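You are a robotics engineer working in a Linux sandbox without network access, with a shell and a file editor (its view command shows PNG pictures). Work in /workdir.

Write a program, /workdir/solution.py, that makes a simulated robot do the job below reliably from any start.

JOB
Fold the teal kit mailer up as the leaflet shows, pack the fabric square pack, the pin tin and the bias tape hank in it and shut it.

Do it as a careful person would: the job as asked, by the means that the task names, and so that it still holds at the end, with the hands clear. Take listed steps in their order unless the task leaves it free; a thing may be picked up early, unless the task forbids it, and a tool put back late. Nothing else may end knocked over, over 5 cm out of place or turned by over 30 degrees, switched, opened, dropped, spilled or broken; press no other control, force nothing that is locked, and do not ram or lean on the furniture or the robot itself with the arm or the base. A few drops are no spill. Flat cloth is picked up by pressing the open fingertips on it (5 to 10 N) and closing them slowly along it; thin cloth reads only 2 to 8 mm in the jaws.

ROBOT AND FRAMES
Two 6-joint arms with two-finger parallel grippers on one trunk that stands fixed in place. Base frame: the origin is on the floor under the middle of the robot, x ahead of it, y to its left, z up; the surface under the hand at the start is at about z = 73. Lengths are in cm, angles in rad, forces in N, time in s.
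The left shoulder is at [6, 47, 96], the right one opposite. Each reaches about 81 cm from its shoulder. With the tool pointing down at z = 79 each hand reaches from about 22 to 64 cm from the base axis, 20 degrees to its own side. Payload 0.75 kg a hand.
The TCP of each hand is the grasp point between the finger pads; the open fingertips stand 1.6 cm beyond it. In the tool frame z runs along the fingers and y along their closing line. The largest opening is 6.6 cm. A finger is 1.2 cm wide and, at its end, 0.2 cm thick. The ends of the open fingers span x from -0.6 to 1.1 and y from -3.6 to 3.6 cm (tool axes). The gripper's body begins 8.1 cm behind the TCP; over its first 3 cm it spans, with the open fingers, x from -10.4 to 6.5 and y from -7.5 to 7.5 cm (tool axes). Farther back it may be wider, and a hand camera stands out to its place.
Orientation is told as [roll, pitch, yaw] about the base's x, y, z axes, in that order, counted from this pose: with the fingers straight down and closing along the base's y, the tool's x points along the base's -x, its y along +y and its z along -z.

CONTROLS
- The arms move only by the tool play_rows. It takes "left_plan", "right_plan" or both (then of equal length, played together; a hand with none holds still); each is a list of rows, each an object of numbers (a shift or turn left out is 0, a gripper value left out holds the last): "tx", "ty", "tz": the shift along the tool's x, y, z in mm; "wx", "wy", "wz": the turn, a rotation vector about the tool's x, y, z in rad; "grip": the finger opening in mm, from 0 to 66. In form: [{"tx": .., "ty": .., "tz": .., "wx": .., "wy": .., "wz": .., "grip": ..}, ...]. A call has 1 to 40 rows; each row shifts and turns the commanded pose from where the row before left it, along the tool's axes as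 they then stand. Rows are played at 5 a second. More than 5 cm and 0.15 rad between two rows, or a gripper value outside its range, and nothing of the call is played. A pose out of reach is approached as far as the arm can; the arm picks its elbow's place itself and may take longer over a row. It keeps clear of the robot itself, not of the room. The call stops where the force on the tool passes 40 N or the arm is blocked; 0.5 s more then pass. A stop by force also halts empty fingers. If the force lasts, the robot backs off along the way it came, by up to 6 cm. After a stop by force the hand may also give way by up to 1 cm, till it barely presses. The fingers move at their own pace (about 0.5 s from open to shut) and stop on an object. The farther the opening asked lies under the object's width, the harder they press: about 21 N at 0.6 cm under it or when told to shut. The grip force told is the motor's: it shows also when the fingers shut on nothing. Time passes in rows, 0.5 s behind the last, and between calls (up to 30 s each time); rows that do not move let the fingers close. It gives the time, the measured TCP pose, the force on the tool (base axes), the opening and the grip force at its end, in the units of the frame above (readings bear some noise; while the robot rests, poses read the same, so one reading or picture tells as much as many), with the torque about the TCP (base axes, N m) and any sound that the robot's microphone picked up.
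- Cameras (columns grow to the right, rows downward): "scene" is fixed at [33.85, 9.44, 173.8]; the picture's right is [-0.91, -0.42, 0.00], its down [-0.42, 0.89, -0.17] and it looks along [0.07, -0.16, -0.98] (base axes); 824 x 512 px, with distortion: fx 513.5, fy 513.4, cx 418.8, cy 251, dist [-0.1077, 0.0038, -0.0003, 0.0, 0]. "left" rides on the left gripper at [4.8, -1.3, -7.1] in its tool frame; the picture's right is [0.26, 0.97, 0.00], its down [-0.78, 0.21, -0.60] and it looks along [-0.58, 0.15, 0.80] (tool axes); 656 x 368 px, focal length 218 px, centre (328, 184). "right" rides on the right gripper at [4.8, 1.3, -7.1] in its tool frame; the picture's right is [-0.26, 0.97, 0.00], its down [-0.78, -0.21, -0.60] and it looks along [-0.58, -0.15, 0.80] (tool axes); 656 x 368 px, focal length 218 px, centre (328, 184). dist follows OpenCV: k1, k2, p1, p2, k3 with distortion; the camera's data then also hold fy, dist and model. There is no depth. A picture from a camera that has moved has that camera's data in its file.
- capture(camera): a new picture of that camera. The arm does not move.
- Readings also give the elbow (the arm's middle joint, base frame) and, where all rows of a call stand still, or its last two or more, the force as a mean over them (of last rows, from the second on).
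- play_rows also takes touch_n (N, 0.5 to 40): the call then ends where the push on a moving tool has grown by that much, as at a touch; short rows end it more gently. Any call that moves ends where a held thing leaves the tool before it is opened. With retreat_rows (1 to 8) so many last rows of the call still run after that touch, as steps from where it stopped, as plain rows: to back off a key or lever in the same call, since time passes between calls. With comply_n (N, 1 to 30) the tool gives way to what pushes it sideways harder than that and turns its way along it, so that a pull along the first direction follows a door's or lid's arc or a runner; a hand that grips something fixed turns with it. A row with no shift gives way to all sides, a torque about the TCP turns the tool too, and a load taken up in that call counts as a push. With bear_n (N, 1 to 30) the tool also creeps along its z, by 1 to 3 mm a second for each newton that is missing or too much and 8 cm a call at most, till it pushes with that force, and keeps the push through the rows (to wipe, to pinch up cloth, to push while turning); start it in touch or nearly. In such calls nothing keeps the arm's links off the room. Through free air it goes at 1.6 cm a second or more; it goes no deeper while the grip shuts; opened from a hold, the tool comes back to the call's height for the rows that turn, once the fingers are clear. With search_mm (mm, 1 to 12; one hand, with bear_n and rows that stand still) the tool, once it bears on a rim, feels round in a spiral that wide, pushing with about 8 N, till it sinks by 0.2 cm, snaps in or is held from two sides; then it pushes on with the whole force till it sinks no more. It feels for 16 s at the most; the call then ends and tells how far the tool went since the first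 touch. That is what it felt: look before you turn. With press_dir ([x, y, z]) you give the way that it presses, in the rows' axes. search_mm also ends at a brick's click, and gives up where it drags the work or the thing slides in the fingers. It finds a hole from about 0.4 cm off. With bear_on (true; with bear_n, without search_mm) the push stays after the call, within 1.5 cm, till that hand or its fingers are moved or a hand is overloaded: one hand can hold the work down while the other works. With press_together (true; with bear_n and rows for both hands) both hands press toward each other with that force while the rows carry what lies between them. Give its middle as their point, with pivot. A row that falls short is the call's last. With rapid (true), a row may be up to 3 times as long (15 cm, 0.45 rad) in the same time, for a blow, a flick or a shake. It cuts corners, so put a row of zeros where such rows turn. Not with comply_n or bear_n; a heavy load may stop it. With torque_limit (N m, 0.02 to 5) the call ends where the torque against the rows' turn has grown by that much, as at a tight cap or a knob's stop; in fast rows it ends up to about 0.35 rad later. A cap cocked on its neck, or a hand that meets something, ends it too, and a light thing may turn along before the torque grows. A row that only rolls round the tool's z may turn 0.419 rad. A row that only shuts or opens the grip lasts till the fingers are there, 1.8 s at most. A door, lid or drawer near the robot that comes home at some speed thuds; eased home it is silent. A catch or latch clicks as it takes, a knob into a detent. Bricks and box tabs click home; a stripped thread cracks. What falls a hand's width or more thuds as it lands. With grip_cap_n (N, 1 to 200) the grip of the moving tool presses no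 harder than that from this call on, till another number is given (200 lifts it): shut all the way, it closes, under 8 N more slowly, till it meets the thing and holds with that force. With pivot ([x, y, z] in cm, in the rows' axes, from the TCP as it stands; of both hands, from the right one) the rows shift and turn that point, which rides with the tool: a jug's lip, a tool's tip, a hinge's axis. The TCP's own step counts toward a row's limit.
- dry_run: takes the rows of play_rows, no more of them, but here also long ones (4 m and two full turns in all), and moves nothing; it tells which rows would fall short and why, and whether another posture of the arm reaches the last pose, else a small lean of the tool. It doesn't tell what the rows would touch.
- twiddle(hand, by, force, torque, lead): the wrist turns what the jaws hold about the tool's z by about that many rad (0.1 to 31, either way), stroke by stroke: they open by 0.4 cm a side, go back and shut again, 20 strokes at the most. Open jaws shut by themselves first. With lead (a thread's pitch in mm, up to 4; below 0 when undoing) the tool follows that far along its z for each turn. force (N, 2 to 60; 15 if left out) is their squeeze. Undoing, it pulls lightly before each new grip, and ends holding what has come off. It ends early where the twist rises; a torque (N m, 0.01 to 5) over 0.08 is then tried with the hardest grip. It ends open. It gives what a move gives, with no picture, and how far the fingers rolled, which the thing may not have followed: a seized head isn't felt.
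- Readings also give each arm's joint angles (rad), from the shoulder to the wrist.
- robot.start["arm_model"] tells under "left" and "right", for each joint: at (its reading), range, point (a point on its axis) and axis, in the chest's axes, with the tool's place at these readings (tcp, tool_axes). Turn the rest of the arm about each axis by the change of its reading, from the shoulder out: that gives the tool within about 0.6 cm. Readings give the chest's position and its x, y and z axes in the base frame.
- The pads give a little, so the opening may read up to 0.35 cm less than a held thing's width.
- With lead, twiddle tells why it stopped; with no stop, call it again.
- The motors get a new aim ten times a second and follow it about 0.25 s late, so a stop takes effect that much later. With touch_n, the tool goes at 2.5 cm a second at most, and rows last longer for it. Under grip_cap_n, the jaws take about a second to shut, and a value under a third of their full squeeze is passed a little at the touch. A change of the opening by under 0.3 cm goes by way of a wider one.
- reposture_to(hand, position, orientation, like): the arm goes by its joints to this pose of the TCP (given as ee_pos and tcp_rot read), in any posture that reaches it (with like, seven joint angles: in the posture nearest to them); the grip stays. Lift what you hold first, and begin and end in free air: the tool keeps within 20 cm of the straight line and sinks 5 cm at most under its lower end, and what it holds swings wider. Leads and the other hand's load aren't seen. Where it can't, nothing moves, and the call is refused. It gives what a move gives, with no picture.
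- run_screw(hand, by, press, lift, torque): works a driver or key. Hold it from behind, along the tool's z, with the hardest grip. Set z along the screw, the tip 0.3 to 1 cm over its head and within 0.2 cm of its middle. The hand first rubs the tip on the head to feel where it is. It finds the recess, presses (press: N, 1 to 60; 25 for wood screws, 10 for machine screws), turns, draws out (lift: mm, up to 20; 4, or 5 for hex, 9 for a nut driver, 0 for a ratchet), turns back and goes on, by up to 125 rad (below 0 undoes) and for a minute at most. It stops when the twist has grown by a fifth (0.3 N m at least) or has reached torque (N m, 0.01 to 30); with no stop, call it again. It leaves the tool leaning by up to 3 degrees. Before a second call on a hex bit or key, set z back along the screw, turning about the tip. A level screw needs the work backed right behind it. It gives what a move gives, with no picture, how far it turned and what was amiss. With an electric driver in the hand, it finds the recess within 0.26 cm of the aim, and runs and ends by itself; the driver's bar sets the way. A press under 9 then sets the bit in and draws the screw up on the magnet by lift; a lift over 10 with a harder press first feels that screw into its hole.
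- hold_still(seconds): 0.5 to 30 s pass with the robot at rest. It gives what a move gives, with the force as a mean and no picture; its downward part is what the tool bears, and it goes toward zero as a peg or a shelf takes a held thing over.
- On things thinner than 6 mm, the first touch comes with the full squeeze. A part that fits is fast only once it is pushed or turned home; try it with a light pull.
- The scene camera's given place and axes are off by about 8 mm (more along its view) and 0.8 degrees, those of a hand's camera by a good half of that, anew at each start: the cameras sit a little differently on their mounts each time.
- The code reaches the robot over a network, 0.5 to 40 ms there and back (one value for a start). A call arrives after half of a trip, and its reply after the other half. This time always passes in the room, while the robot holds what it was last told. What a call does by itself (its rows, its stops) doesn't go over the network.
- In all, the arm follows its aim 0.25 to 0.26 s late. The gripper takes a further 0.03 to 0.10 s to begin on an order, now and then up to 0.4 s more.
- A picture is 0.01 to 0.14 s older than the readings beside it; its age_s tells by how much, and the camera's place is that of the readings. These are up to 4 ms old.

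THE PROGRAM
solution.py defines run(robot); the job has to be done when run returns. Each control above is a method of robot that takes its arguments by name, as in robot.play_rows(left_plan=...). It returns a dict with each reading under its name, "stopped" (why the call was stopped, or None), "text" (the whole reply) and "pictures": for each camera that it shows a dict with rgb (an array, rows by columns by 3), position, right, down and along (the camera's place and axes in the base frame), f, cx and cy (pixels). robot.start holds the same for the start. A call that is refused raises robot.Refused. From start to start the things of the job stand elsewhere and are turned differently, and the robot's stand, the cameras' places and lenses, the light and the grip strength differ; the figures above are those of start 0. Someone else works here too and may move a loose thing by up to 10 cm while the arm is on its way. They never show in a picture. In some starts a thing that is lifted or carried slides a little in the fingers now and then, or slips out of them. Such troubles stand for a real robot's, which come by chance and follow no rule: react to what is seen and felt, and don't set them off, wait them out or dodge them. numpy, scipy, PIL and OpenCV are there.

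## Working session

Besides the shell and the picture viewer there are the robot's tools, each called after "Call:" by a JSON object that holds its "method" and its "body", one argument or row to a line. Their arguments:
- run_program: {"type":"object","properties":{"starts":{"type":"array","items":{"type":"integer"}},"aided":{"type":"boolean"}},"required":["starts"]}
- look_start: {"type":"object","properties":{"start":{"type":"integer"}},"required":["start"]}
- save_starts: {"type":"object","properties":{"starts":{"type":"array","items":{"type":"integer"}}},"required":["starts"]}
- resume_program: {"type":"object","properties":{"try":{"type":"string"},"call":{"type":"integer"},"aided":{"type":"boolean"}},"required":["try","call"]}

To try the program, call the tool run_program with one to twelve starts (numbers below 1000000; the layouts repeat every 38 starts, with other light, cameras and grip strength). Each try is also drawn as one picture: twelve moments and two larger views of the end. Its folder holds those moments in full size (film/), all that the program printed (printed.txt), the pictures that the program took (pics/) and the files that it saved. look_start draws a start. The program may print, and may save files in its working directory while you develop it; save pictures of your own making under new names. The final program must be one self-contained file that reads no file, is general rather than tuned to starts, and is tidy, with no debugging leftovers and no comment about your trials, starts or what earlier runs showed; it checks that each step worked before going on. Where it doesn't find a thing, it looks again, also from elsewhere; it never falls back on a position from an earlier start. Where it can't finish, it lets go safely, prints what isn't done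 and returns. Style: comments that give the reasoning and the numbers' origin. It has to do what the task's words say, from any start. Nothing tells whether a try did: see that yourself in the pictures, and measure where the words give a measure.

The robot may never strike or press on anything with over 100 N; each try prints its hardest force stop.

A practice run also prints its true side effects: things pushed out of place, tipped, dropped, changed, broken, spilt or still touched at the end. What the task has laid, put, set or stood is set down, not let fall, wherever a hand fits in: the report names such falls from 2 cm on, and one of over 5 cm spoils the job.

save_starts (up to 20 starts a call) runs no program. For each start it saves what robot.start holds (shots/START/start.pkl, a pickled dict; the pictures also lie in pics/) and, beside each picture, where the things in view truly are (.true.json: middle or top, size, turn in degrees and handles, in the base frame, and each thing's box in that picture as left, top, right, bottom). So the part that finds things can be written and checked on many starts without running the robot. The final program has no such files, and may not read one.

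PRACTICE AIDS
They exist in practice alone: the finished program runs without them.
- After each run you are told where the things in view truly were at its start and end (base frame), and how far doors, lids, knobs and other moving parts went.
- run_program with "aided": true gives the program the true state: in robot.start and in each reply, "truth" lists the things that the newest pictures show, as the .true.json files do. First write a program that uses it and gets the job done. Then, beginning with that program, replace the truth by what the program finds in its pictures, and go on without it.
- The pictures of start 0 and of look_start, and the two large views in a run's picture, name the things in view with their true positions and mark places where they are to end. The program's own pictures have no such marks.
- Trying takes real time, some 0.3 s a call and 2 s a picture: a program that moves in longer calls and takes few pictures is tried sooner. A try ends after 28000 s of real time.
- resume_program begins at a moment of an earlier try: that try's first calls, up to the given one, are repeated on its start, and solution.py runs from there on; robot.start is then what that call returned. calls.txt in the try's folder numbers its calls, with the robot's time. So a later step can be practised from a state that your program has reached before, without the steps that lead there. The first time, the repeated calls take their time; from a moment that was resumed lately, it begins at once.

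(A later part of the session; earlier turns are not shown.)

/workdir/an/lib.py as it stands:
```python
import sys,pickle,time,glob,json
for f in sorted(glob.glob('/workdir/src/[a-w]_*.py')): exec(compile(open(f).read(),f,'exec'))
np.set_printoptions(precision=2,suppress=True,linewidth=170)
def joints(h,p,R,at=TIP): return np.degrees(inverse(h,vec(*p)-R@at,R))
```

```bash
cd /workdir && cat src/c_vision.py
```

```text
# ---------------------------------------------------------------- seeing

def table_colour(rgb):
    """In a picture from the start, the table is the largest thing that is bright in all three colours."""
    dimmest = rgb.min(2)
    return np.median(rgb[(dimmest >= np.percentile(dimmest, 80)) & (dimmest <= np.percentile(dimmest, 95))], 0)


class View:
    """One picture with its camera's data, white-balanced on the table's colour in that camera."""

    def __init__(self, name, reply, white, loaded=False):
        self.name, self.data, self.loaded = name, reply['pictures'][name], loaded
        self.eye = np.array(self.data['position'], float)
        axes = np.stack([self.data[k] for k in ('right', 'down', 'along')], 1)
        self.axes = Rotation.from_matrix(axes).as_matrix()
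        self.joints = read_joints(name, reply) if name in SIDES else None
        rgb = np.float32(self.data['rgb'] / white)
        # The table's brightness varies by a fifth from picture to picture, and some show none of it. It is cream.
        table = rgb[rgb.min(2) > np.maximum(.88 * rgb.max(2), .6)]
        self.rgb = rgb / np.float32(np.percentile(table, 70, 0) if len(table) > 5000 else 1) * np.float32([1, .97, .88])
        red, green, blue = cv2.GaussianBlur(self.rgb, (0, 0), .6).transpose(2, 0, 1)
        yellowness, redness = (green - blue) / (green + blue + .1), (red - green) / (red + green + .1)
        # Each threshold lies half-way between the thing's colour under glare and that of the table or the wood.
        self.masks = {'yellow': (yellowness > .24) & (redness > .02), 'red': (redness > .12) & (yellowness < .09),
                      'blue': (yellowness < -.14) & (blue > .3)}
        self.teal = (green - red) / (green + red + .15) * ~self.masks['blue']  # 0.3 on the card, else under 0.05
        self.red = red
        # 1 on card, -1 on the table, 0 on what may hide either: the dark robot and the coloured things.
        self.votes = np.float32(self.teal > .15) - ((self.teal < .08) & (red > .6) & (blue > .5))

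    def pixels(self, pose, points):
        """Pixel coordinates and depth of points, seen from the pose (axes, eye)."""
        local = (points - pose[1]) @ pose[0]
        depth = local[..., 2]
        x, y = (local[..., k] / np.maximum(depth, .5) for k in (0, 1))
        data = self.data
        if 'dist' in data:
            k1, k2, p1, p2, k3 = data['dist']
            r2 = np.minimum(x * x + y * y, 1.5)
            radial = 1 + k1 * r2 + k2 * r2 ** 2 + k3 * r2 ** 3
            x, y = (x * radial + 2 * p1 * x * y + p2 * (r2 + 2 * x * x),
                    y * radial + 2 * p2 * x * y + p1 * (r2 + 2 * y * y))
        return np.stack([data['cx'] + data['f'] * x, data['cy'] + data.get('fy', data['f']) * y], -1) - .5, depth

    def sample(self, image, pixels, outside=0.):
        return map_coordinates(image, [pixels[..., 1], pixels[..., 0]], order=1, cval=outside)

    def find_edges(self, pixels, normals, reach):
        """Along each normal, the offset (px) of the sharpest step from teal to something lighter."""
        steps = np.arange(-np.ceil(reach.max()) - 2, np.ceil(reach.max()) + 2.1, .5)
        lines = pixels[:, None] + steps[None, :, None] * normals[:, None]
        teal, red = self.sample(self.teal, lines, np.nan), self.sample(self.red, lines, np.nan)
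        lighter = (red[:, 8:] > red[:, :-8] + .05) & (red[:, 8:] > .36)  # the fingers are darker than 0.36
        drop = np.where(lighter & (teal[:, :-8] > .15), teal[:, :-8] - teal[:, 8:], 0)
        drop *= np.clip(1.2 - .5 * (steps[4:-4] / reach[:, None]) ** 2, 0, 1) * (np.abs(steps[4:-4]) <= reach[:, None])
        best, rows = drop.argmax(1), np.arange(len(pixels))
        # Blur mixes colours linearly, so the edge lies where green minus red is at half height.
        window = self.sample(self.rgb[..., 1] - self.rgb[..., 0], lines[rows[:, None], best[:, None] + np.arange(9)])
        share = np.clip((window - window[:, -1:]) / np.maximum(window[:, :1] - window[:, -1:], 1e-3), 0, 1)
        return steps[best] + .5 * (share.sum(1) - .5), drop[rows, best] > .13


class Tracker:
    """Kalman filter over all that the pictures of the mailer tell.

    The motors' readings are off by a constant angle in each joint, which puts the fingertips
    up to 1 cm from where they are read, and the cameras sit askew. The blank's outline is known,
    so each picture of it corrects these errors along with its own pose and crease angles.
    Lengths are in cm and angles in degrees.
    """
    JOINTS = {'right': slice(0, 6), 'left': slice(6, 12)}
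    MOUNT = {'right': slice(12, 18), 'left': slice(18, 24), 'scene': slice(24, 30)}
    JITTER = slice(30, 36)  # what one picture's camera pose has beyond the model
    POSE = slice(36, 42)    # x, y, z, roll, pitch, yaw of the mailer
    PLACE = [36, 37, 41]    # of these, the three that change as it slides
    CREASES = 42            # then one angle for each panel

    def __init__(self):
        hand_mount, scene_mount = [.3] * 3 + [.3] * 3, [.8] * 3 + [1.2] * 3
        spread = [1.6] * 12 + hand_mount * 2 + scene_mount + [0] * 6 + [0, 0, .01, .02, .02, 0] + [.1] * len(PANELS)
        self.cov = np.diag(np.square(spread)) + 1e-8 * np.eye(len(spread))
        self.state = np.zeros(len(spread))
        self.state[self.POSE] = 33, -15, TABLE_Z, 0, 0, 0
        self.samples, self.free = edge_samples(), np.ones(len(PANELS), bool)

    def offsets(self, side):
        return np.radians(self.state[self.JOINTS[side]])

    def frame(self, state=None):
        pose = (self.state if state is None else state)[self.POSE]
        return pose[:3].copy(), turn(Z, pose[5]) @ turn(Y, pose[4]) @ turn(X, pose[3])

    def pose(self):
        return self.state[self.PLACE]

    def angle(self, name):
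        return self.state[self.CREASES + INDEX[name]]

    def angles(self):
        return self.state[self.CREASES:].copy()

    def placed(self, state=None):
        state = self.state if state is None else state
        return place_panels(*self.frame(state), state[self.CREASES:])

    def reset(self, i, value, spread):
        self.state[i] = value
        self.cov[i, :] = self.cov[:, i] = 0
        self.cov[i, i] = spread ** 2

    def expect(self, folds, spread):
        for name, angle in folds.items():
            self.reset(self.CREASES + INDEX[name], angle, spread)

    def lock(self, folds):
        self.expect(folds, .1)
        self.free[[INDEX[name] for name in folds]] = False

    def loosen(self, slip):
        """The mailer may have slid this far, and its bent creases may have crept."""
        self.cov[self.PLACE, self.PLACE] += np.square([slip, slip, 5 * slip])
        bent = self.CREASES + np.flatnonzero(self.free & (np.abs(self.angles()) > 5))
        self.cov[bent, bent] += .5

    def camera(self, view, state=None):
        """The camera's true axes and place, and the axes of the joints that carry it."""
        state = self.state if state is None else state
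        axes, eye, joints = view.axes, view.eye, None
        if view.name in SIDES:
            tcp, tool = forward(view.name, view.joints)[:2]
            true_tcp, true_tool, *joints = forward(view.name, view.joints + np.radians(state[self.JOINTS[view.name]]))
            axes, eye = true_tool @ tool.T @ axes, true_tcp + true_tool @ tool.T @ (eye - tcp)
        error = state[self.MOUNT[view.name]] + state[self.JITTER]
        return axes @ spin(np.radians(error[:3])), eye + axes @ error[3:], joints

    def visible_edges(self, view, state, cuts=False):
        """The samples at which the picture should show teal ending, or else a cut edge's brown line:
        panel, flat point, and the flat ways outward and along."""
        axes, eye, _ = self.camera(view, state)
        placed = self.placed(state)
        owner, flat, normal, cut = self.samples
        rotation, shift = placed[0][owner], placed[1][owner]
        sight = flat - np.einsum('nji,nj->ni', rotation, eye - shift)
        distance = np.linalg.norm(sight, axis=1)
        sight /= distance[:, None]
        along = np.cross(Z, normal)
        across = np.cross(along, sight)
        across /= np.linalg.norm(across, axis=1)[:, None] + 1e-9
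        across *= np.where((across * normal).sum(1) < 0, -1, 1)[:, None]
        # Only the card's faces are teal, its cut edges are brown. A crease is rounded.
        flat = flat + (0 if cuts else CARD / 2) * np.where(cut[:, None], -np.sign(sight[:, 2:]) * Z, across)
        points = np.einsum('nij,nj->ni', rotation, flat) + shift
        outward = np.einsum('nij,nj->ni', rotation, across)
        hits = cast_rays(placed, eye, points, .15)
        hits[owner, np.arange(len(owner))] = np.inf
        hidden = hits.min(0) < 1 - .5 / distance
        pixel = distance / view.data['f']
        clear = np.isinf(cast_rays(placed, eye, points + outward * (.2 + 2 * pixel)[:, None], .1).min(0))
        brown = cut * -(sight * normal).sum(1) * CARD / pixel  # how many pixels wide
        shows = brown > .9 if cuts else (clear | (brown > 2.2)) & (~cut | (np.abs(sight[:, 2]) > .12))
        pixels, depth = view.pixels((axes, eye), points)
        inside = (depth > 3) & (pixels > 4).all(1) & (pixels < np.array(view.teal.shape[::-1]) - 5).all(1)
        keep = inside & ~hidden & shows & (np.abs((sight * along).sum(1)) < .95)
        return owner[keep], flat[keep], across[keep], along[keep]

    def predict(self, view, state, owner, flat, across, along):
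        """Pixels and picture normals of edge samples, and how the state moves them along those normals."""
        axes, eye, joints = self.camera(view, state)
        rotations, shifts = self.placed(state)
        points, across, along = (np.einsum('nij,nj->ni', rotations[owner], k) for k in (flat, across, along))
        points = points + shifts[owner]
        pixels = view.pixels((axes, eye), points)[0]
        slope = np.stack([view.pixels((axes, eye), points + .01 * k)[0] - pixels for k in (X, Y, Z)], 2) / .01
        normals = np.einsum('nij,nj->ni', slope, along)[:, ::-1] * [1, -1]
        normals /= np.linalg.norm(normals, axis=1)[:, None]
        normals *= np.sign(np.einsum('ni,nij,nj->n', normals, slope, across))[:, None]
        pull = np.einsum('ni,nij->nj', normals, slope)
        moment = np.cross(points, pull)

        def swing(pivots, directions):
            return np.radians(moment @ directions.T - pull @ np.cross(directions, pivots).T)

        jacobian = np.zeros((len(points), len(state)))
        jacobian[:, self.MOUNT[view.name]] = jacobian[:, self.JITTER] = -np.hstack([swing(eye, axes.T), pull @ axes])
        if joints:
            jacobian[:, self.JOINTS[view.name]] = -swing(*joints)
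        jacobian[:, self.POSE] = np.hstack([pull, swing(shifts[0], rotations[0].T)])
        pivots = np.einsum('nij,nj->ni', rotations, [p.hinge for p in PANELS]) + shifts
        directions = np.einsum('nij,nj->ni', rotations, [p.axis for p in PANELS])
        jacobian[:, self.CREASES:] = swing(pivots, directions) * CARRIED_BY[owner]
        return pixels, normals, jacobian

    def align(self, view, reaches):
        """Fit the state to the edges found within each reach (px) in turn.
        Returns how many fit, their share of those found, the state and its covariance."""
        state, cov, information = self.state.copy(), self.cov, np.linalg.inv(self.cov)
        fitting = found = np.zeros(0, bool)
        for widest in reaches:
            edges = self.visible_edges(view, state)
            if len(edges[0]) < 20:
                return 0, 0., state, cov
            pixels, normals, jacobian = self.predict(view, state, *edges)
            reach = np.minimum(3 + 2.5 * np.sqrt((jacobian @ self.cov * jacobian).sum(1)), widest)
            offset, found = view.find_edges(pixels, normals, reach)
            target = pixels + offset[:, None] * normals
            for _ in range(3):
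                pixels, normals, jacobian = self.predict(view, state, *edges)
                miss = ((target - pixels) * normals).sum(1)
                # Neighbouring samples share their errors, so each counts as a third of a measurement.
                noise = np.hypot(reach / 5, .03 * np.linalg.norm(jacobian[:, self.POSE][:, :3], axis=1))
                weight = found / (1 + (miss / noise) ** 2) / (3 * noise ** 2)
                cov = np.linalg.inv(information + jacobian.T @ (weight[:, None] * jacobian))
                state = state + cov @ (jacobian.T @ (weight * miss) + information @ (self.state - state))
            fitting = found & (np.abs(miss) < 1.5 * noise)
        return fitting.sum(), fitting.sum() / max(found.sum(), 1), state, cov

    def update(self, view):
        """Take in a picture, and return how many edge samples fit."""
        for i, spread in zip(range(self.JITTER.start, self.JITTER.stop), [.12] * 3 + [.04] * 3):
            self.reset(i, 0, spread * (5 if view.loaded else 1))  # an arm that presses bends past its readings
        fits = [self.align(view, (40, 25, 15, 9, 5, 3, 3))]
        if fits[0][1] < .85:  # a wide search may have caught the wrong edges
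            fits.append(self.align(view, (9, 7, 5, 3, 3)))
        count, share, state, cov = max(fits, key=lambda fit: fit[0])
        if count >= 20 and share > .5:
            self.state, self.cov = state, cov
            self.state[self.JITTER] = 0
        return count

    def cut_lines(self, view):
        """Where card lies behind card, only the brown cut edges tell how a panel stands. Counts those
        that show as a line between teal and teal, less those in whose place there is plain teal."""
        edges = self.visible_edges(view, self.state, cuts=True)
        if not len(edges[0]):
            return 0
        pixels, normals, jacobian = self.predict(view, self.state, *edges)
        reach = 3.5 + .4 * np.linalg.norm(jacobian[:, self.POSE][:, :3], axis=1)
        teal = view.sample(view.teal, pixels[:, None] + np.linspace(-reach, reach, 21).T[..., None] * normals[:, None])
        ground = np.minimum(teal[:, 0], teal[:, -1])
        return ((ground > .15) * np.where(teal[:, 4:-4].min(1) < .7 * ground, 1, -1)).sum()

    def outlines(self, state):
        return [panel.corners @ rotation.T + shift for panel, rotation, shift in zip(PANELS, *self.placed(state))]

    def search_pose(self, view, yaws):
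        """Find the mailer anywhere on the table by its silhouette in a picture from above."""
        cell, low, size = .5, vec(-10, -85), (260, 260)
        axes, eye, _ = self.camera(view)
        grid = np.dstack([low + cell * np.indices(size).transpose(1, 2, 0), np.full(size, TABLE_Z)])
        votes = view.sample(view.votes, view.pixels((axes, eye), grid)[0])
        best = (-np.inf,)
        for yaw in yaws:
            state = self.state.copy()
            state[self.PLACE[2]] = yaw
            shadows = [(eye + (c - eye) * (eye[2] - TABLE_Z) / (eye[2] - c[:, 2:]))[:, :2] for c in self.outlines(state)]
            corner, far = np.vstack(shadows).min(0), np.vstack(shadows).max(0)
            shape = np.zeros(((far - corner) / cell + 2).astype(int), np.float32)
            for shadow in shadows:
                cv2.fillConvexPoly(shape, ((shadow - corner)[:, ::-1] / cell * 16).astype(np.int32), 1, shift=4)
            scores = cv2.matchTemplate(votes, shape, cv2.TM_CCORR)
            place = low + cell * np.array(np.unravel_index(scores.argmax(), scores.shape))
            best = max(best, (scores.max(), *(self.pose()[:2] + place - corner), yaw))
        for i, value, spread in zip(self.PLACE, best[1:], (1.5, 1.5, 4.)):
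            self.reset(i, value, spread)

    def agreement(self, view):
        """The pixels of card and of table within the mailer's silhouette, as shares of all card in the picture."""
        pose, shape = self.camera(view)[:2], np.zeros(view.teal.shape, np.uint8)
        for corners in self.outlines(self.state):
            # Part of a panel may lie behind a hand's camera, so the outline is taken point by point.
            pixels, depth = view.pixels(pose, np.linspace(corners, np.roll(corners, 1, 0), 20).reshape(-1, 3))
            if (depth > 1).sum() > 2:
                cv2.fillConvexPoly(shape, cv2.convexHull((pixels[depth > 1] * 16).astype(np.int32)), 1, shift=4)
        within, card = view.votes[shape > 0], (view.votes > 0).sum() + 1000
        return (within > 0).sum() / card, (within < 0).sum() / card

    def patches(self, view, mask, frame, half, cell, gap):
        """A mask's patches as points in the first two axes of a frame. Parts under gap apart count as one."""
        grid = np.indices(np.int32(2 * vec(*half) / cell)).transpose(1, 2, 0) * cell - half
        pixels, depth = view.pixels(self.camera(view)[:2], frame[0] + grid @ frame[1][:, :2].T)
        marked = np.uint8((view.sample(np.float32(mask), pixels) > .5) & (depth > 2))
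        marked = cv2.morphologyEx(marked, cv2.MORPH_OPEN, np.ones((3, 3), np.uint8))
        disc = cv2.getStructuringElement(cv2.MORPH_ELLIPSE, (int(gap / cell) | 1,) * 2)
        count, labels = cv2.connectedComponents(cv2.dilate(marked, disc))
        return [grid[labels * marked == k] for k in range(1, count)]
```

```bash
cd /workdir && cat an/edit.py && cat an/dry.py && cat src/i_pack.py
```

```text
def edit(p,*pairs):
    p='/workdir/src/'+p; s=open(p).read()
    for a,b in pairs:
        assert s.count(a)==1,(s.count(a),a)
        s=s.replace(a,b)
    open(p,'w').write(s)
"""Kinematic harness: runs the job with ideal arms and card on the saved layouts; reports what lacks reach or room."""
from lib import *
PARTS = ['f+'] * 18 + ['f-'] * 18 + ['rail'] * 10 + ['cam', 'mount', 'stalk'] + ['wrist'] * 3 + ['load'] + ['arm'] * 3
class R0:
    class Refused(Exception): pass
def truth(i):
    T={}
    for c in ('scene','left','right'):
        for t in json.load(open(f'../shots/{i}/pics/000_{c}.true.json'))['things']: T.setdefault(t['name'],t)
    return T
class Fake(Rig):
    def __init__(s,i):
        r=R0(); r.start=pickle.load(open(f'../shots/{i}/start.pkl','rb')); super().__init__(r); s.T=truth(i); s.w={'left':6.6,'right':6.6}; s.bad={}; s.t=0; s.calls=0; s.moves=[]
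    def wait(s,sec): s.t+=sec
    def note(s,k,x):
        if x>0:
            f=sys._getframe(2); n=[]
            while f.f_code.co_name in('move','creep','play','reach','travel','both'): n.append(f.f_code.co_name); f=f.f_back
            k=f"{k}@{f.f_code.co_name}:{f.f_lineno}{'r' if 'reach' in n else 't' if 'travel' in n else ''}"
            s.bad[k]=max(s.bad.get(k,0),x)
    def play(s,paths,step=3.,free=False,frame=None,**o):
        frame=frame or s.tracker.frame(); n=0; s.calls+=1
        for h,ways in paths.items():
            a=s.arms[h]; st=a.expand(ways,frame,step); n=max(n,len(st))
            for k,todo in enumerate(st):
                g0=a.goal; a.row(*todo); tcp,axes=todo[:2]
                ov=overreach(h,tcp,axes)
                for j in range(6): s.note(f'{h[0]}j{j+1}',ov[j]-(.8 if j not in(2,4) else 2))
                s.note(h[0]+'span',ov[6]-.6); s.note(h[0]+'jump',np.abs(a.goal-g0).max()-.45)
                sp=arm_spheres(h,tcp,axes,max(a.grip,0),0)
                for name,b in s.things.items():
                    if name==getattr(s,'cur',None): continue
                    d=sp[:,3]-b.distance(sp[:,:3])-(.3 if name=='plate' else 0); 
                    if name=='tray' and getattr(s,'cur',None): continue
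                    s.note(f'{h[0]}{PARTS[d.argmax()]}-{name[:4]}',d.max()-.05)
                if free and step>2:
                    d=(sp[:,3]-panel_distances(s.tracker.placed(),sp[:,:3])); i,j=np.unravel_index(d.argmax(),d.shape)
                    if PARTS[j][0]!='f' and PARTS[j]!='load': s.note(f'{h[0]}{PARTS[j]}-{PANELS[i].name}',d.max())
                    o2=s.arms[OTHER[h]]; so=arm_spheres(o2.side,*o2.pose(),o2.grip); s.note('arms',(sp[:,3][:,None]+so[:,3]-cdist(sp[:,:3],so[:,:3])).max())
            if a.goal[4]<0: s.note(h[0]+'FLIP',9); a.goal=inverse(h,*forward(h,a.goal)[:2]); a.aim=a.goal
            a.read=a.goal; s.w[h]=a.grip if a.grip>0 else s.shutw
        s.t+=n*.2+.5
        if 'grip_cap_n' not in o and any(abs(w.push[2]+14)<.01 and abs(w.point[2]-1.4)<.1 for ws in paths.values() for w in ws): s.clicks+=1
    shutw=.3
    def width(s,h): return s.w[h]
    def view(s,c): return type('V',(),{'name':c})()
    def fit(s,views,slip):
        if s.outcomes: s.tracker.expect(s.outcomes[0],1)
        s.outcomes=[]; return True
def see(self,rig,view,tolerance=0):
    t=rig.T[self.name]
    if getattr(rig,'held',None)==self.name:
        p,R=rig.arms[view.name].pose(); o,B=rig.tracker.frame(); self.rel=rig.slot
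        self.place=vec(*(o+B@self.rel)[:2],rig.tracker.pose()[2])
    else: self.place=vec(*t['centre'][:2],t['yaw'])
    rig.things[self.name]=Block.around(self.corners(), 0, 0, 2.1, loose=True); return True
def slid(rig,side,item,lean): rig.held=item.name; rig.slot=rig.where(side)[0]*(1,1,0)+(.8,.6,0); return TIP
_carry=carry
def carry(rig,pose,press):
    a=rig.tracker.pose(); _carry(rig,pose,press); rig.tracker.state[Tracker.PLACE]=pose
    if np.any(a!=pose): rig.moves.append(('2' if all(k.hold for k in rig.arms.values()) else '')+str(pose.round().astype(int).tolist())); [rig.note('slide-'+k,-b.distance(put(np.linspace(a,pose,9),outline(rig.tracker.angles()))).min()) for k,b in rig.things.items()]
_cg=choose_grasp
def choose_grasp(rig,item,sides):
    r=_cg(rig,item,sides)
    if len(sides)>1: rig.moves.append(f'{r[0][0].upper()}{r[2]}')
    return r
import lib; lib.slid=slid; lib.carry=carry; lib.choose_grasp=choose_grasp
def go(i,verbose=False):
    rig=Fake(i); items=make_items(); b=rig.T['teal kit mailer']; rig.tracker.state[Tracker.PLACE]=*b['centre'][:2],(b['yaw']+270)%360-180
    Item.see=see; map_room(rig,View('scene',rig.robot.start,rig.whites['scene']),items); rig.nearest=max(24,b['centre'][0]-7.5)
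    print(i,rig.tracker.pose(),[k for k in rig.things if k[:4] in('enve','leaf')]); t0=time.time()
    for h in SIDES: rig.park(h)
    calibrate(rig); rig.calibrated=True; out=''; moves=[]
    for name,done,act in job(rig,items):
        rig.cur=name[9:] if name.startswith('pack') else None
        n=0
        while not done() and n<4:
            n+=1
            rig.shutw=.3 if not name.endswith('panel') else 5.9
            if rig.cur:
                _hold=hold
                it=next(k for k in items if k.name==rig.cur); rig.shutw=1.1
            try: act()
            except Setback as e: out+=f' SETBACK {e}'
        bad={k:x for k,x in rig.bad.items() if x>.25}
        moves+=[(name.split()[0][:2]+''.join(w[0] for w in name.split()[2:])+':' if rig.moves else '')+' '.join(str(m).replace(' ','') for m in rig.moves)]
        if bad or not done(): out+=f"\n   {name}: "+' '.join(f'{k}:{x:.1f}' for k,x in bad.items())+('' if done() else ' NOT DONE')
        rig.bad={}; rig.moves=[]
    print('  ',*filter(None,moves),out); print(f'   sim {rig.t:.0f}s calls {rig.calls} cpu {time.time()-t0:.0f}s')
if __name__=='__main__':
    for i in map(int,sys.argv[1:]): go(i)
# ---------------------------------------------------------------- packing

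TABLE_MIDDLE, TABLE_HALF = vec(45, -12, TABLE_Z), (38, 62)  # the part of the room that is searched
FLOOR = .35      # the tray's floor and the mailer's base lie about this high over the table
GRASP = .3       # how far over that floor the fingertips take an item: low, as the items are only 1.6 cm high


@dataclass
class Item:
    name: str
    colour: str
    size: tuple          # length, width and height
    level: float         # the height at which its colour shows: the tin's sides are red too
    place: tuple = None  # x, y and yaw of its length, as last seen
    packed: bool = False
    span: tuple = None   # once it is packed, from where to where it lies across the mailer

    def spot(self, tracker, view, frame, half, cell):
        """The patch of its colour that is most like it in size: how far off that is, and x, y and yaw in the frame."""
        found = [(np.inf, None)]
        for points in tracker.patches(view, view.masks[self.colour], frame, half, cell, .6 * self.size[0] - 1):
            if len(points) * cell ** 2 > 3:  # the hank's two blue ends together cover 12 cm2
                middle, (a, b), yaw = cv2.minAreaRect(np.float32(points))
                miss = abs(max(a, b) - self.size[0]) + abs(min(a, b) - self.size[1])
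                found.append((miss, vec(*middle, yaw + 90 * (a < b))))
        return min(found, key=lambda k: k[0])

    def see(self, rig, view, tolerance=1.6):
        """Look for it in a picture: near its last place if that is a hand's picture, else all over the table."""
        near = view.name in SIDES and self.place is not None
        middle, half = (vec(*self.place[:2], TABLE_Z), (16, 16)) if near else (TABLE_MIDDLE, TABLE_HALF)
        miss, place = self.spot(rig.tracker, view, (middle + (FLOOR + self.level) * Z, np.eye(3)), half, .1 if near else .15)
        if miss < tolerance:
            self.place = place + (*middle[:2], 0)
            rig.things[self.name] = Block.around(self.corners(), 0, 0, 2.1, loose=True)
        return miss < tolerance

    def corners(self):
        half = vec(*self.size[:2], 0) / 2
        return put(self.place[None], half * [(1, 1, 0), (1, -1, 0), (-1, -1, 0), (-1, 1, 0)])[0]

    def check_packed(self, rig):
        """It counts as packed with its middle well inside the walls, which stand at u = 5.5 and v = 8.4."""
        origin, basis = rig.tracker.frame()
        u, v, _ = ((self.corners() - origin) @ basis).T
        self.packed, self.span = abs(u.mean()) < 4 and abs(v.mean()) < 7, (v.min(), v.max())
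        if self.packed:
            del rig.things[self.name]


def find(rig, item):
    for number, view in enumerate(rig.lookouts()):
        if item.see(rig, view, 1.6 + .5 * number):  # one that is half hidden, or lies on its side, does in the end
            return
        item.place = None
    raise Setback(f'the {item.name} is not to be seen')


def map_room(rig, view, items):
    """Mark what else stands on the table, from a picture of the scene camera."""
    tracker, frame = rig.tracker, (TABLE_MIDDLE, np.eye(3))
    if all([item.see(rig, view) for item in items if not item.packed]) and not any(item.packed for item in items):
        # The tray is of clear plastic and hardly shows. Its rim runs 2.6 cm outside the items.
        rig.things['tray'] = Block.around(np.vstack([item.corners() for item in items]), 2.6, 0, 1.3, loose=True)
    yellow = tracker.patches(view, view.masks['yellow'], frame, TABLE_HALF, .4, .4)
    for number, points in enumerate(points for points in yellow if len(points) * .4 ** 2 > 80):
        rig.things[f'envelope {number}'] = Block.around(points + TABLE_MIDDLE[:2], .3, 0, 3.6, loose=True)  # with its flap
    # Teal that lies wholly beyond the blank is printed on the leaflet, from 5 cm over its foot on. It leans far back.
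    placed = tracker.placed()
    teal = [np.c_[points, np.zeros(len(points))] + TABLE_MIDDLE
            for points in tracker.patches(view, view.votes > 0, frame, TABLE_HALF, .4, .4)]
    printed = [points for points in teal if len(points) > 60 and points[:, 0].min() > tracker.pose()[0] + 20
               and panel_distances(placed, points).min() > 3]
    if printed and 'leaflet' not in rig.things:
        (x, right, _), left = np.vstack(printed).min(0), np.vstack(printed)[:, 1].max()
        for name, foot, height in (('leaflet', x - 5, 4), ('leaflet top', x + 2, 16)):
            rig.things[name] = Block((foot + 20, (left + right) / 2, TABLE_Z), (20, (left - right) / 2 + 6, height))


def choose_grasp(rig, item, sides):
    """The hand and waypoint (base frame) that take an item across its width, and the hand's lean along it.
    In the mailer the hand must lean about 16 degrees toward its mount, so it best takes the item that way too.
    Leaning across lifts one fingertip, so little of that is allowed. The right hand spares sliding the mailer."""
    opening, options = min(OPEN, item.size[1] + 1.9), []
    quarters = range(0, 360, 90 if item.size[0] == item.size[1] else 180)
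    blocks, placed = [block for name, block in rig.things.items() if name != item.name], rig.tracker.placed()
    for side, quarter, lean, across in product(sides, quarters, range(1, 37, 5), range(-10, 11, 5)):
        axes = turn(Z, item.place[2] + quarter) @ attitude(0, lean, across)
        way = Way((*item.place[:2], TABLE_Z + FLOOR + GRASP + .35 * opening * sind(abs(across))), axes, opening)
        body = arm_spheres(side, way.tcp(), axes, opening)
        body = body[body[:, 5] == 0]
        lack = max(overreach(side, way.tcp(), axes).max() + .5, (body[:, 3] - clearance(blocks, body[:, :3])).max() + 1, 0)
        hindered = max((body[:, 3] + 1 - panel_distances(placed, body[:, :3])).max(), 0)
        options.append((lack + .2 * hindered + .02 * abs(lean - 16) + .05 * abs(across) + .7 * (side == 'left'), side, way, lean))
    return min(options, key=lambda option: option[0])[1:]


def slot_way(item, items, lean):
    """Where to set an item down, and how far to the right of that to lower it, clear of its neighbour.
    The items go side by side from the left, a finger's thickness apart, and leave 1 cm along the walls for the
    wings. The camera is toward the lid. Near a side wall the hand leans to the middle, as the fingers thicken."""
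    half = item.size[1] / 2
    limit = 7.1 - half
    places = np.arange(limit, -limit - .05, -.1)
    costs = -.1 * places
    for low, high in (other.span for other in items if other.packed):
        costs += np.maximum(np.minimum(places - low, high - places) + half + .5, 0)
    v = places[costs.argmin()]
    across = np.interp(v, (-limit, 2 - limit, limit - 2, limit), (-14, 0, 0, 14))
    axes = turn(Z, 180) @ attitude(0, np.clip(lean, 12, 22), across)
    return Way((.8, v, CARD + GRASP + .1 + half * sind(abs(across))), axes, SHUT), np.clip(v + limit + .3, 0, .9)


def pick(rig, side, item, way, lean):
    """Take an item, aiming by the hand's own camera. Returns the grasp that was used and its lean."""
    for _ in range(4):
        rig.reach(side, rig.local(drawn_back(way, 6)))
        before = item.place
        if not item.see(rig, rig.view(side), 2.5):
            raise Setback(f'the {item.name} is not where it was')
        _, way, lean = choose_grasp(rig, item, [side])
        if np.linalg.norm((item.place - before)[:2]) < 1.2 and rig.wrist_turn(side, rig.local(way))[1] < .3:
            break
    rig.move(side, drawn_back(way, 4), drawn_back(way, 2.2), frame=BASE, step=1.5, free=True)
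    rig.move(side, way, frame=BASE, step=.7)
    rig.move(side, *[way.but(grip=SHUT)] * 4, frame=BASE)
    if not 1 < rig.width(side) < item.size[1] + .8:
        raise Setback(f'the {side} hand has no hold of the {item.name}')
    del rig.things[item.name]
    rig.arms[side].load = item.size[0] / 2
    return way, lean


def slid(rig, side, item, lean):
    """The item's middle in the tool's frame. It may have slid along the pads."""
    tcp, axes = rig.arms[side].pose()
    basis = axes @ attitude(0, lean).T
    miss, place = item.spot(rig.tracker, rig.view(side), (tcp + axes @ TIP + (item.level - GRASP) * basis[:, 2], basis), (7, 5), .08)
    return TIP + (axes.T @ basis[:, 0] * place[0] if miss < 1.5 else 0)


def pack(rig, item, items):
    """Carry one item from wherever it lies into the mailer and set it down on the base."""
    release(rig)
    find(rig, item)
    item.check_packed(rig)
    if item.packed:
        return
    side, way, lean = choose_grasp(rig, item, SIDES)
    body = arm_spheres(side, way.tcp(), way.axes, way.grip)[:-3]
    down = slot_way(item, items, lean)[0]
    arrange(rig, [(side, down), (side, shifted(down, 0, 0, 9))], blocks=[Block.around(body, 3, 5, 30)])
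    release(rig)
    way, lean = pick(rig, side, item, way, lean)
    arm, width = rig.arms[side], rig.width(side)

    def check_held():
        if rig.width(side) < width - 1:
            raise Setback(f'the {item.name} has slipped out')

    try:
        rig.move(side, shifted(way.but(grip=SHUT), 0, 0, 6), frame=BASE, step=1.5, free=True)
        check_held()
        # Round the lid, whose wings stand out to v = 13.6, and in over the walls, which are 6.75 high.
        (down, aside), (u, v, _) = slot_way(item, items, lean), rig.where(side)[0]
        via = [vec(along, np.sign(v) * out, 10) for along, out in ((14, 22), (4, 23), (-2, 17)) if along < u]
        rig.reach(side, shifted(down, -.8, -aside, 9), via=via)
        check_held()
        rig.look(side)
        down = down.but(at=slid(rig, side, item, lean))
        rig.move(side, shifted(down, 0, -aside, 7.5), shifted(down, 0, -aside, 2.2), step=1.2, free=True)
        rig.move(side, shifted(down, 0, -aside, .4), shifted(down, 0, 0, .2), down.but(push=-2 * Z), step=.5)
    except Setback:
        if rig.width(side) > width - 1:  # still held: put it back
            rig.reach(side, rig.local(shifted(way.but(grip=SHUT), 0, 0, 6)))
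            rig.move(side, way.but(grip=SHUT), frame=BASE, step=1)
        raise
    finally:
        arm.load = 0.
    loose = down.but(grip=width + .8)  # barely open, not to shove the neighbour
    rig.move(side, *[loose] * 4, drawn_back(loose, 2), shifted(loose, -.8, -.25 * down.point[1], 9), step=1, free=True)
    item.place = vec(*(arm.pose()[0][:2]), 0)
    if item.see(rig, rig.view(side), 2.5):
        item.check_packed(rig)
```

```bash
cd /workdir && cat src/a_geom.py src/b_model.py src/d_arms.py; cat an/lib.py an/lg.py an/mont.py an/ov.py
```

```text
import copy
import re
from contextlib import suppress
from dataclasses import dataclass, field, replace
from functools import partial
from itertools import product

import cv2
import numpy as np
from scipy.ndimage import map_coordinates
from scipy.spatial.distance import cdist
from scipy.spatial.transform import Rotation

# ---------------------------------------------------------------- geometry

X, Y, Z = np.eye(3)
SIDES = {'left': 1, 'right': -1}
OTHER = {'left': 'right', 'right': 'left'}


def vec(*numbers):
    return np.array(numbers, float)


def unit(v):
    return v / np.linalg.norm(v)


def sind(degrees):
    return np.sin(np.radians(degrees))


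def cosd(degrees):
    return np.cos(np.radians(degrees))


def spin(rotvec):
    """Rotation matrix of a rotation vector (rad)."""
    return cv2.Rodrigues(np.array(rotvec, float))[0]


def turn(axis, degrees):
    return spin(np.radians(degrees) * axis)


def rotvec_of(matrix):
    return Rotation.from_matrix(matrix).as_rotvec()


def attitude(yaw=0, du=0, dv=0):
    """Tool axes: fingers down and closing along the second axis, turned by yaw,
    then leaned so that the hand's body moves du and dv degrees along the first two axes."""
    return spin(np.radians([-dv, du, 0])) @ turn(Z, yaw) @ np.diag([-1., 1., -1.])


# ---------------------------------------------------------------- arm kinematics

# Link sizes as robot.start['arm_model'] gives them (cm). The model's third joint is a dummy.
UPPER_ARM, FOREARM, HAND = vec(5.955, 0, 30), 30., 20.
# The usable ranges. Near the straight elbow (0.196) and wrist (0) small moves need wild joint turns,
# and the shoulder keeps 0.05 in reserve for pressing.
JOINT_LOW = vec(-3., -1.8, .55, -3., .27, -3.)
JOINT_HIGH = vec(3., 1.17, 3.05, 3., 2.15, 3.)
JOINT_RESERVE, LONGEST_SPAN = .08, 59.3
LINK_TO_TOOL = np.array([[0, 0, 1.], [0, 1, 0], [-1, 0, 0]])


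def shoulder(side):
    return vec(6, 47 * SIDES[side], 96)


def read_joints(side, reading):
    """The six joint angles, signed so that both arms share one model."""
    q = np.array(reading[side + '_joint angles'])[[0, 1, 3, 4, 5, 6]]
    return q * [-1, 1, 1, -1, 1, -1] if side == 'left' else q


def forward(side, q):
    """TCP, tool axes, and a point on and the direction of each joint's axis."""
    base = spin(q[0] * Z)
    upper = base @ spin(q[1] * Y)
    fore = upper @ spin((q[2] - np.pi / 2) * Y)
    rolled = fore @ spin(q[3] * X)
    hand = rolled @ spin(q[4] * Y)
    top = shoulder(side)
    elbow = top + upper @ UPPER_ARM
    wrist = elbow + FOREARM * fore[:, 0]
    points = np.array([top, top, elbow, wrist, wrist, wrist])
    axes = np.array([Z, base[:, 1], base[:, 1], fore[:, 0], rolled[:, 1], hand[:, 0]])
    return wrist + HAND * hand[:, 0], hand @ spin(q[5] * X) @ LINK_TO_TOOL, points, axes


def rotated(a, b, angle):
    return a * np.cos(angle) - b * np.sin(angle), a * np.sin(angle) + b * np.cos(angle)


def inverse(side, tcp, axes, near=None):
    """Joint angles for one tool pose or many; of the wrist's two solutions the one closer to near."""
    x, y, z = (tcp - HAND * axes[..., 2] - shoulder(side)).T
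    upper = np.linalg.norm(UPPER_ARM)
    span = np.clip(np.sqrt(x * x + y * y + z * z), 1, upper + FOREARM - 1e-3)
    azimuth, slope = np.arctan2(y, x), np.arctan2(z, np.hypot(x, y))
    upper_slope = slope + np.arccos((upper ** 2 + span ** 2 - FOREARM ** 2) / (2 * upper * span))
    fore_slope = slope - np.arccos((FOREARM ** 2 + span ** 2 - upper ** 2) / (2 * FOREARM * span))

    def in_forearm(direction):
        x, y, z = direction.T
        x, y = rotated(x, y, -azimuth)
        x, z = rotated(x, z, -fore_slope)
        return x, y, z

    x, y, z = in_forearm(axes[..., 2])
    pitch, roll = np.arctan2(np.hypot(y, z), x), np.arctan2(y, -z)
    x, y, z = in_forearm(axes[..., 1])
    y, z = rotated(y, z, -roll)
    z, x = rotated(z, x, -pitch)
    lift = np.arctan2(UPPER_ARM[2], UPPER_ARM[0]) - upper_slope
    q = vec(azimuth, lift, np.pi / 2 - fore_slope - lift, roll, pitch, np.arctan2(z, y)).T
    if near is None:
        return q
    flipped = q * [1, 1, 1, 1, -1, 1] + [0, 0, 0, np.pi, 0, np.pi]
    return min((near + (k - near + np.pi) % (2 * np.pi) - np.pi for k in (q, flipped)),
               key=lambda k: np.abs(k - near).sum())


def overreach(side, tcp, axes):
    """By how much each joint (in 0.1 rad) and the arm's span (cm) pass their limits; below 0 there is room."""
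    q = inverse(side, tcp, axes)
    stretch = np.linalg.norm(tcp - HAND * axes[..., 2] - shoulder(side), axis=-1, keepdims=True) - LONGEST_SPAN
    return np.concatenate([10 * (JOINT_RESERVE - np.minimum(q - JOINT_LOW, JOINT_HIGH - q)), stretch], -1)


# ---------------------------------------------------------------- the mailer's shape

# Mailer frame: origin on the table under the middle of the base, u toward the lid, v to the left.
# The outlines (cm) were measured on the flat blank. The creases lie in the card's middle plane.
TABLE_Z, CARD = 73., .3


class Panel:
    def __init__(self, name, parent, hinge, outward, outline):
        self.name, self.parent = name, parent
        self.hinge, self.outward = vec(*hinge, CARD / 2), vec(*outward, 0)
        self.axis = np.cross(self.outward, Z)  # a positive angle folds the panel up
        corners = np.array([(u, v, CARD / 2) for u, v in outline])
        if np.cross(corners[1] - corners[0], corners[2] - corners[1])[2] < 0:
            corners = corners[::-1]
        self.corners = corners
        self.edges = np.roll(corners, -1, 0) - corners
        self.normals = np.array([unit(np.cross(edge, Z)) for edge in self.edges])

    def on_crease(self, *points):
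        return self.parent and all(abs((p - self.hinge) @ self.outward) < .01 for p in points)


def make_panels():
    def both(half):
        return half + [(u, -v) for u, v in reversed(half)]

    panels = [Panel('base', None, (0, 0), (1, 0), both([(-5.65, 9.3), (5.65, 9.3)])),
              Panel('front', 'base', (-5.65, 0), (-1, 0), both([(-11.85, 9), (-5.65, 9)])),
              Panel('back', 'base', (5.65, 0), (1, 0), both([(5.65, 9), (12, 9)])),
              Panel('lid', 'back', (12, 0), (1, 0), both([(12, 8.2), (23.05, 8.2)])),
              Panel('tuck', 'lid', (23.05, 0), (1, 0),
                    both([(23.05, 7.75), (26.55, 7.75), (27.65, 7.45), (28.45, 6.65), (28.75, 5.55)]))]
    for side, s in SIDES.items():
        for name, parent, crease, outline in (
                ('front ear', 'front', 9, [(-11.65, 9), (-11.52, 11.65), (-10.17, 14.13),
                                           (-6.35, 14.13), (-6, 13.8), (-6, 9)]),
                ('back ear', 'back', 9, [(11.75, 9), (11.6, 11.7), (10.2, 14.13),
                                         (6.35, 14.13), (6, 13.8), (6, 9)]),
                ('outer', 'base', 9.3, [(-5.77, 9.3), (-5.77, 15.65), (5.77, 15.65), (5.77, 9.3)]),
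                ('top', side + ' outer', 15.65, [(-5.35, 15.65), (-5.33, 16.4), (5.33, 16.4), (5.35, 15.65)]),
                ('inner', side + ' top', 16.4, [(-5.33, 16.4), (-5.02, 22.37), (5.02, 22.37), (5.33, 16.4)]),
                ('wing', 'lid', 8.2, [(12.25, 8.2), (12.7, 9.6), (13.4, 10.7), (14.4, 11.7), (15.6, 12.65),
                                      (17, 13.57), (20.5, 13.57), (22.38, 8.2)])):
            panels.append(Panel(f'{side} {name}', parent, (0, s * crease), (0, s), [(u, s * v) for u, v in outline]))
    return panels


PANELS = make_panels()
INDEX = {panel.name: i for i, panel in enumerate(PANELS)}


def lineage(i):
    """The panel's number and those of all panels between it and the base."""
    return [i] + lineage(INDEX[PANELS[i].parent]) if i else []


CARRIED_BY = np.array([[j in lineage(i) for j in range(len(PANELS))] for i in range(len(PANELS))])


def edge_samples(step=.4):
    """Points on all cut edges and creases: panel, place, outward normal, and whether it is a cut."""
    samples = []
    for i, panel in enumerate(PANELS):
        children = [p for p in PANELS if p.parent == panel.name]
        for start, edge, normal in zip(panel.corners, panel.edges, panel.normals):
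            if any(child.on_crease(start, start + edge) for child in children):
                continue
            count = max(1, int(np.linalg.norm(edge) / step))
            for point in start + np.outer((np.arange(count) + .5) / count, edge):
                in_notch = point[0] < -11 and abs(point[1]) < 1.3
                on_tab = abs(point[1]) > 22.3 and 1.8 < abs(point[0]) < 4.1
                if panel.on_crease(start, start + edge):
                    samples += [(i, point, normal, False), (i, point, -normal, False)]
                elif not in_notch and not on_tab:
                    samples.append((i, point, normal, True))
    return [np.array(column) for column in zip(*samples)]


def place_panels(origin, axes, angles):
    """Rotation and shift that take each panel from the flat blank to its place."""
    rotations, shifts = [axes], [origin]
    for panel, angle in zip(PANELS[1:], angles[1:]):
        parent = INDEX[panel.parent]
        rotation = rotations[parent] @ turn(panel.axis, angle)
        rotations.append(rotation)
        shifts.append(shifts[parent] + (rotations[parent] - rotation) @ panel.hinge)
    return np.array(rotations), np.array(shifts)


def cast_rays(placed, eye, points, grow=0.):
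    """For each panel and point: where the ray from the eye meets the panel (1 = at the point), or inf."""
    hits = []
    for panel, rotation, shift in zip(PANELS, *placed):
        start, ways = (eye - shift) @ rotation, (points - eye) @ rotation
        t = (CARD / 2 - start[2]) / (ways[:, 2] + 1e-12)
        beyond = (start + t[:, None] * ways) @ panel.normals.T - (panel.corners * panel.normals).sum(1)
        hits.append(np.where((t > 0) & (beyond.max(1) < grow), t, np.inf))
    return np.array(hits)


# ---------------------------------------------------------------- moving

TIP = vec(.4, 0, 1.48)  # the middle between the fingertips' ends, as the hand cameras and touches show it
OPEN, SHUT = 6.6, 0.

# The soft joints, fitted to readings of free moves: how far each sags (rad) under a unit of the
# arm's own weight, its friction's dead band (rad), and how far it gives (rad per N cm).
SAG = vec(0, 8.4, 5.7, 28.6, 15.9, 25.7) / 1000
DEAD_BAND, DEAD_BAND_PER_SAG = vec(4.5, 0, 8.1, 3, 3.2, 7) / 1000, vec(0, .66, .15, 0, 0, 0)
GIVE = vec(5.5, 4.6, 4.6, 18, 15, 40) / 1e5


class Setback(Exception):
    """A step has gone wrong. It may be tried again after a fresh look."""


@dataclass
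class Way:
    """A waypoint in the mailer's frame for the tool point `at`. Axes and grip (cm) left out stay as they are."""
    point: tuple
    axes: np.ndarray = None
    grip: float = None
    at: tuple = tuple(TIP)
    push: tuple = (0, 0, 0)                    # the force (N) that the point is to exert there
    folds: dict = field(default_factory=dict)  # crease angles that will have changed by then
    touching: tuple = ()                       # panels that may lie against the working finger
    slack: float = 30.                         # by how many degrees the planner may readily turn the hand
    loose: bool = False                        # whether it may also shift the point

    def __post_init__(self):
        self.point, self.at, self.push = vec(*self.point), vec(*self.at), vec(*self.push)

    def but(self, **changes):
        return replace(self, **changes)

    def tcp(self):
        return self.point - self.axes @ self.at


class Arm:
    """Turns true tool poses into rows, making up for reading errors, sag and friction."""

    def __init__(self, side, reading, tracker):
        self.side, self.tracker = side, tracker
        self.read = self.goal = read_joints(side, reading)  # where the joints are, and are meant to be
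        self.lag, self.push, self.grip = np.zeros(6), np.zeros(3), OPEN
        self.aim = self.goal - self.sag(self.goal)          # what the controller is believed to be told
        self.hold, self.load = None, 0.                     # how it holds the mailer; the radius of what it carries

    def pose(self, joints=None):
        """True TCP and tool axes at these readings (by default the ones meant)."""
        return forward(self.side, (self.goal if joints is None else joints) + self.tracker.offsets(self.side))[:2]

    def sag(self, joints):
        _, tool, points, axes = forward(self.side, joints)
        levers = (np.outer([1.81, 1.81, 0, 0, 0, 0], points[2] - points[1])
                  + np.outer([1.28, 1.28, 1.28, 0, 0, 0], points[3] - points[2]) + tool @ vec(-1.5, 0, 10))
        return SAG * (axes * np.cross(levers, -Z)).sum(1) / 30

    def expand(self, ways, frame, step):
        """Even steps through the waypoints: TCP, axes, grip and push, in the base frame."""
        origin, basis = frame
        (tcp, axes), push, grip, steps, joints = self.pose(), self.push, self.grip, [], self.goal
        for way in ways:
            start, end = tcp + axes @ way.at, origin + basis @ way.point
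            twist = np.zeros(3) if way.axes is None else rotvec_of(axes.T @ basis @ way.axes)
            grip = grip if way.grip is None else way.grip
            last = axes @ spin(twist)
            before, joints = joints, inverse(self.side, end - last @ way.at, last, joints)
            count = int(np.ceil(max(np.linalg.norm(end - start) / step - .05, np.linalg.norm(twist) / .115, .5,
                                    np.linalg.norm(basis @ way.push - push) / 4, np.abs(joints - before).max() / .2)))
            for share in np.arange(1, count + 1) / count:
                now = axes @ spin(share * twist)
                steps.append((start + share * (end - start) - now @ way.at, now, grip,
                              push + share * (basis @ way.push - push)))
            tcp, axes, _, push = steps[-1]
        return steps

    def row(self, tcp, axes, grip, push):
        offsets = self.tracker.offsets(self.side)
        goal = inverse(self.side, tcp, axes, self.goal + offsets) - offsets
        sag = self.sag(goal)
        band = DEAD_BAND + DEAD_BAND_PER_SAG * np.abs(sag)
        # A joint trails by its dead band. At a reversal the command crosses that band six times as fast as
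        # the joint is to move, so it neither dwells there nor jumps back and forth.
        _, _, points, joint_axes = forward(self.side, goal)
        levers = GIVE[:, None] * np.cross(joint_axes, tcp + axes @ TIP - points)
        lag = np.clip(self.lag - 6 * (goal - self.goal + levers @ (push - self.push)), -band, band)
        give = levers @ push
        aim = goal - sag - lag + give
        (old, old_axes), (new, new_axes) = forward(self.side, self.aim)[:2], forward(self.side, aim)[:2]
        shift, twist = old_axes.T @ (new - old) * 10, rotvec_of(old_axes.T @ new_axes)
        excess = max(np.linalg.norm(shift) / 49, np.linalg.norm(twist) / .148)
        if excess > 1:  # over the limits of a row: the next one makes up for the rest
            shift, twist = shift / excess, twist / excess
            aim = inverse(self.side, old + old_axes @ shift / 10, old_axes @ spin(twist), aim)
        self.goal, self.aim, self.lag, self.push, self.grip = goal, aim, lag, push, grip
        return dict(zip(('tx', 'ty', 'tz', 'wx', 'wy', 'wz', 'grip'), map(float, (*shift, *twist, grip * 10))))

    def relax(self):
        """Mean to be just where the arm is, pushing nowhere, with every joint in the middle of its dead band."""
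        self.goal, self.lag, self.push = self.read, np.zeros(6), np.zeros(3)

    def error(self):
        """Where the fingertips are, less where they are meant to be."""
        (tcp, axes), (goal, goal_axes) = self.pose(self.read), self.pose()
        return tcp - goal + (axes - goal_axes) @ TIP


import sys,pickle,time,glob,json
for f in sorted(glob.glob('/workdir/src/[a-w]_*.py')): exec(compile(open(f).read(),f,'exec'))
np.set_printoptions(precision=2,suppress=True,linewidth=170)
def joints(h,p,R,at=TIP): return np.degrees(inverse(h,vec(*p)-R@at,R))
"""lg.py RUN [from to] : condensed log"""
import sys,glob,re
f=glob.glob(f'/workdir/runs/{sys.argv[1]}')[0]+'/log.txt'
a,b=(int(sys.argv[2]),int(sys.argv[3])) if len(sys.argv)>3 else (None,None)
last=0
for l in open(f):
    l=l.rstrip(); m=re.match(r'(\d+) ',l)
    if m: last=int(m[1])
    l=l.replace('the force on the tool passed its limit at 40 N (the readings are from after the stop); the commanded','40N').replace('out of reach, approached as far as the arm can','OOR').replace('; the commanded pose is now the measured one','')
    if a is not None:
        if a<=last<=b and not re.match(r'\d+ (park|back_off)',l): print(l[:230])
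    elif l.startswith('==') or (l.startswith('--') and 'try 1' not in l) or any(k in l for k in ('MISPL','stopped','OOR')) or ('carry' in l and 'LOOK' in l): print(l[:200])
"""mont.py RUN call[:cam] ... -> tmp/a.png ; pictures by dev call number"""
import sys,glob,pickle,cv2,numpy as np,os
def pics(run):
    d=glob.glob(f'/workdir/runs/{run}')[0]
    fits,seen=pickle.load(open(d+'/fits.pkl','rb'))
    ps=sorted(glob.glob(d+'/pics/*.png'),key=lambda p:int(os.path.basename(p).split('_')[0]))
    ps=ps[-len(seen):]
    return fits,seen,{s[0][0]:p for p,s in zip(ps,seen)}
if __name__=='__main__':
    fits,seen,P=pics(sys.argv[1]); ims=[]
    for a in sys.argv[2:]:
        n=min(P,key=lambda k:abs(k-int(a))); im=cv2.resize(cv2.imread(P[n]),(656,380)); cv2.putText(im,f'{n} '+os.path.basename(P[n]),(5,20),0,.6,(0,0,255),2); ims.append(im)
    if len(ims)%2: ims.append(0*ims[0])
    cv2.imwrite('/workdir/tmp/a.png',np.vstack([np.hstack(ims[i:i+2]) for i in range(0,len(ims),2)]))
"""ov.py RUN call... : pictures of the fit ending at that call, with the truth's outline (yellow) and the fitted (red)"""
from lib import *
from mont import pics
import glob
def mkview(rec,P,white=None):
    n,cam,data,joints,loaded,truth=rec
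    d=dict(data); d['rgb']=cv2.imread(P[n])[...,::-1].copy()
    reply={'pictures':{cam:d}}
    if joints is not None:
        q=joints*[-1,1,1,-1,1,-1] if cam=='left' else joints
        reply[cam+'_joint angles']=[q[0],q[1],0,*q[2:]]
    v=View(cam,reply,white[cam],loaded) if white else View(cam,reply,loaded); v.truth=truth; v.n=n; return v
def draw(im,T,v,state,col):
    pose=T.camera(v,state)[:2]
    for c in T.outlines(state):
        px,dp=v.pixels(pose,np.linspace(c,np.roll(c,1,0),40).reshape(-1,3))
        for p in px[dp>1]:
            if abs(p).max()<3000: im[max(0,min(im.shape[0]-1,int(p[1]+.5))),max(0,min(im.shape[1]-1,int(p[0]+.5)))]=col
if __name__=='__main__':
    fits,seen,P=pics(sys.argv[1]); ims=[]
    for a in sys.argv[2:]:
        recs,state,cov,outcomes,slip,who=min(fits,key=lambda f:abs(f[0][-1][0]-int(a)))
        T=Tracker(); T.state=state.copy()
        for rec in recs:
            v=mkview(rec,P); im=cv2.imread(P[rec[0]])
            if v.name=='scene':
                c=v.pixels(T.camera(v)[:2],T.frame()[0][None])[0][0].astype(int); im=im[max(0,c[1]-95):c[1]+95,max(0,c[0]-164):c[0]+164]
            ims.append(cv2.resize(im,(656,380)))
    if len(ims)%2: ims.append(0*ims[0])
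    cv2.imwrite('/workdir/tmp/a.png',np.vstack([np.hstack(ims[i:i+2]) for i in range(0,len(ims),2)]))
```

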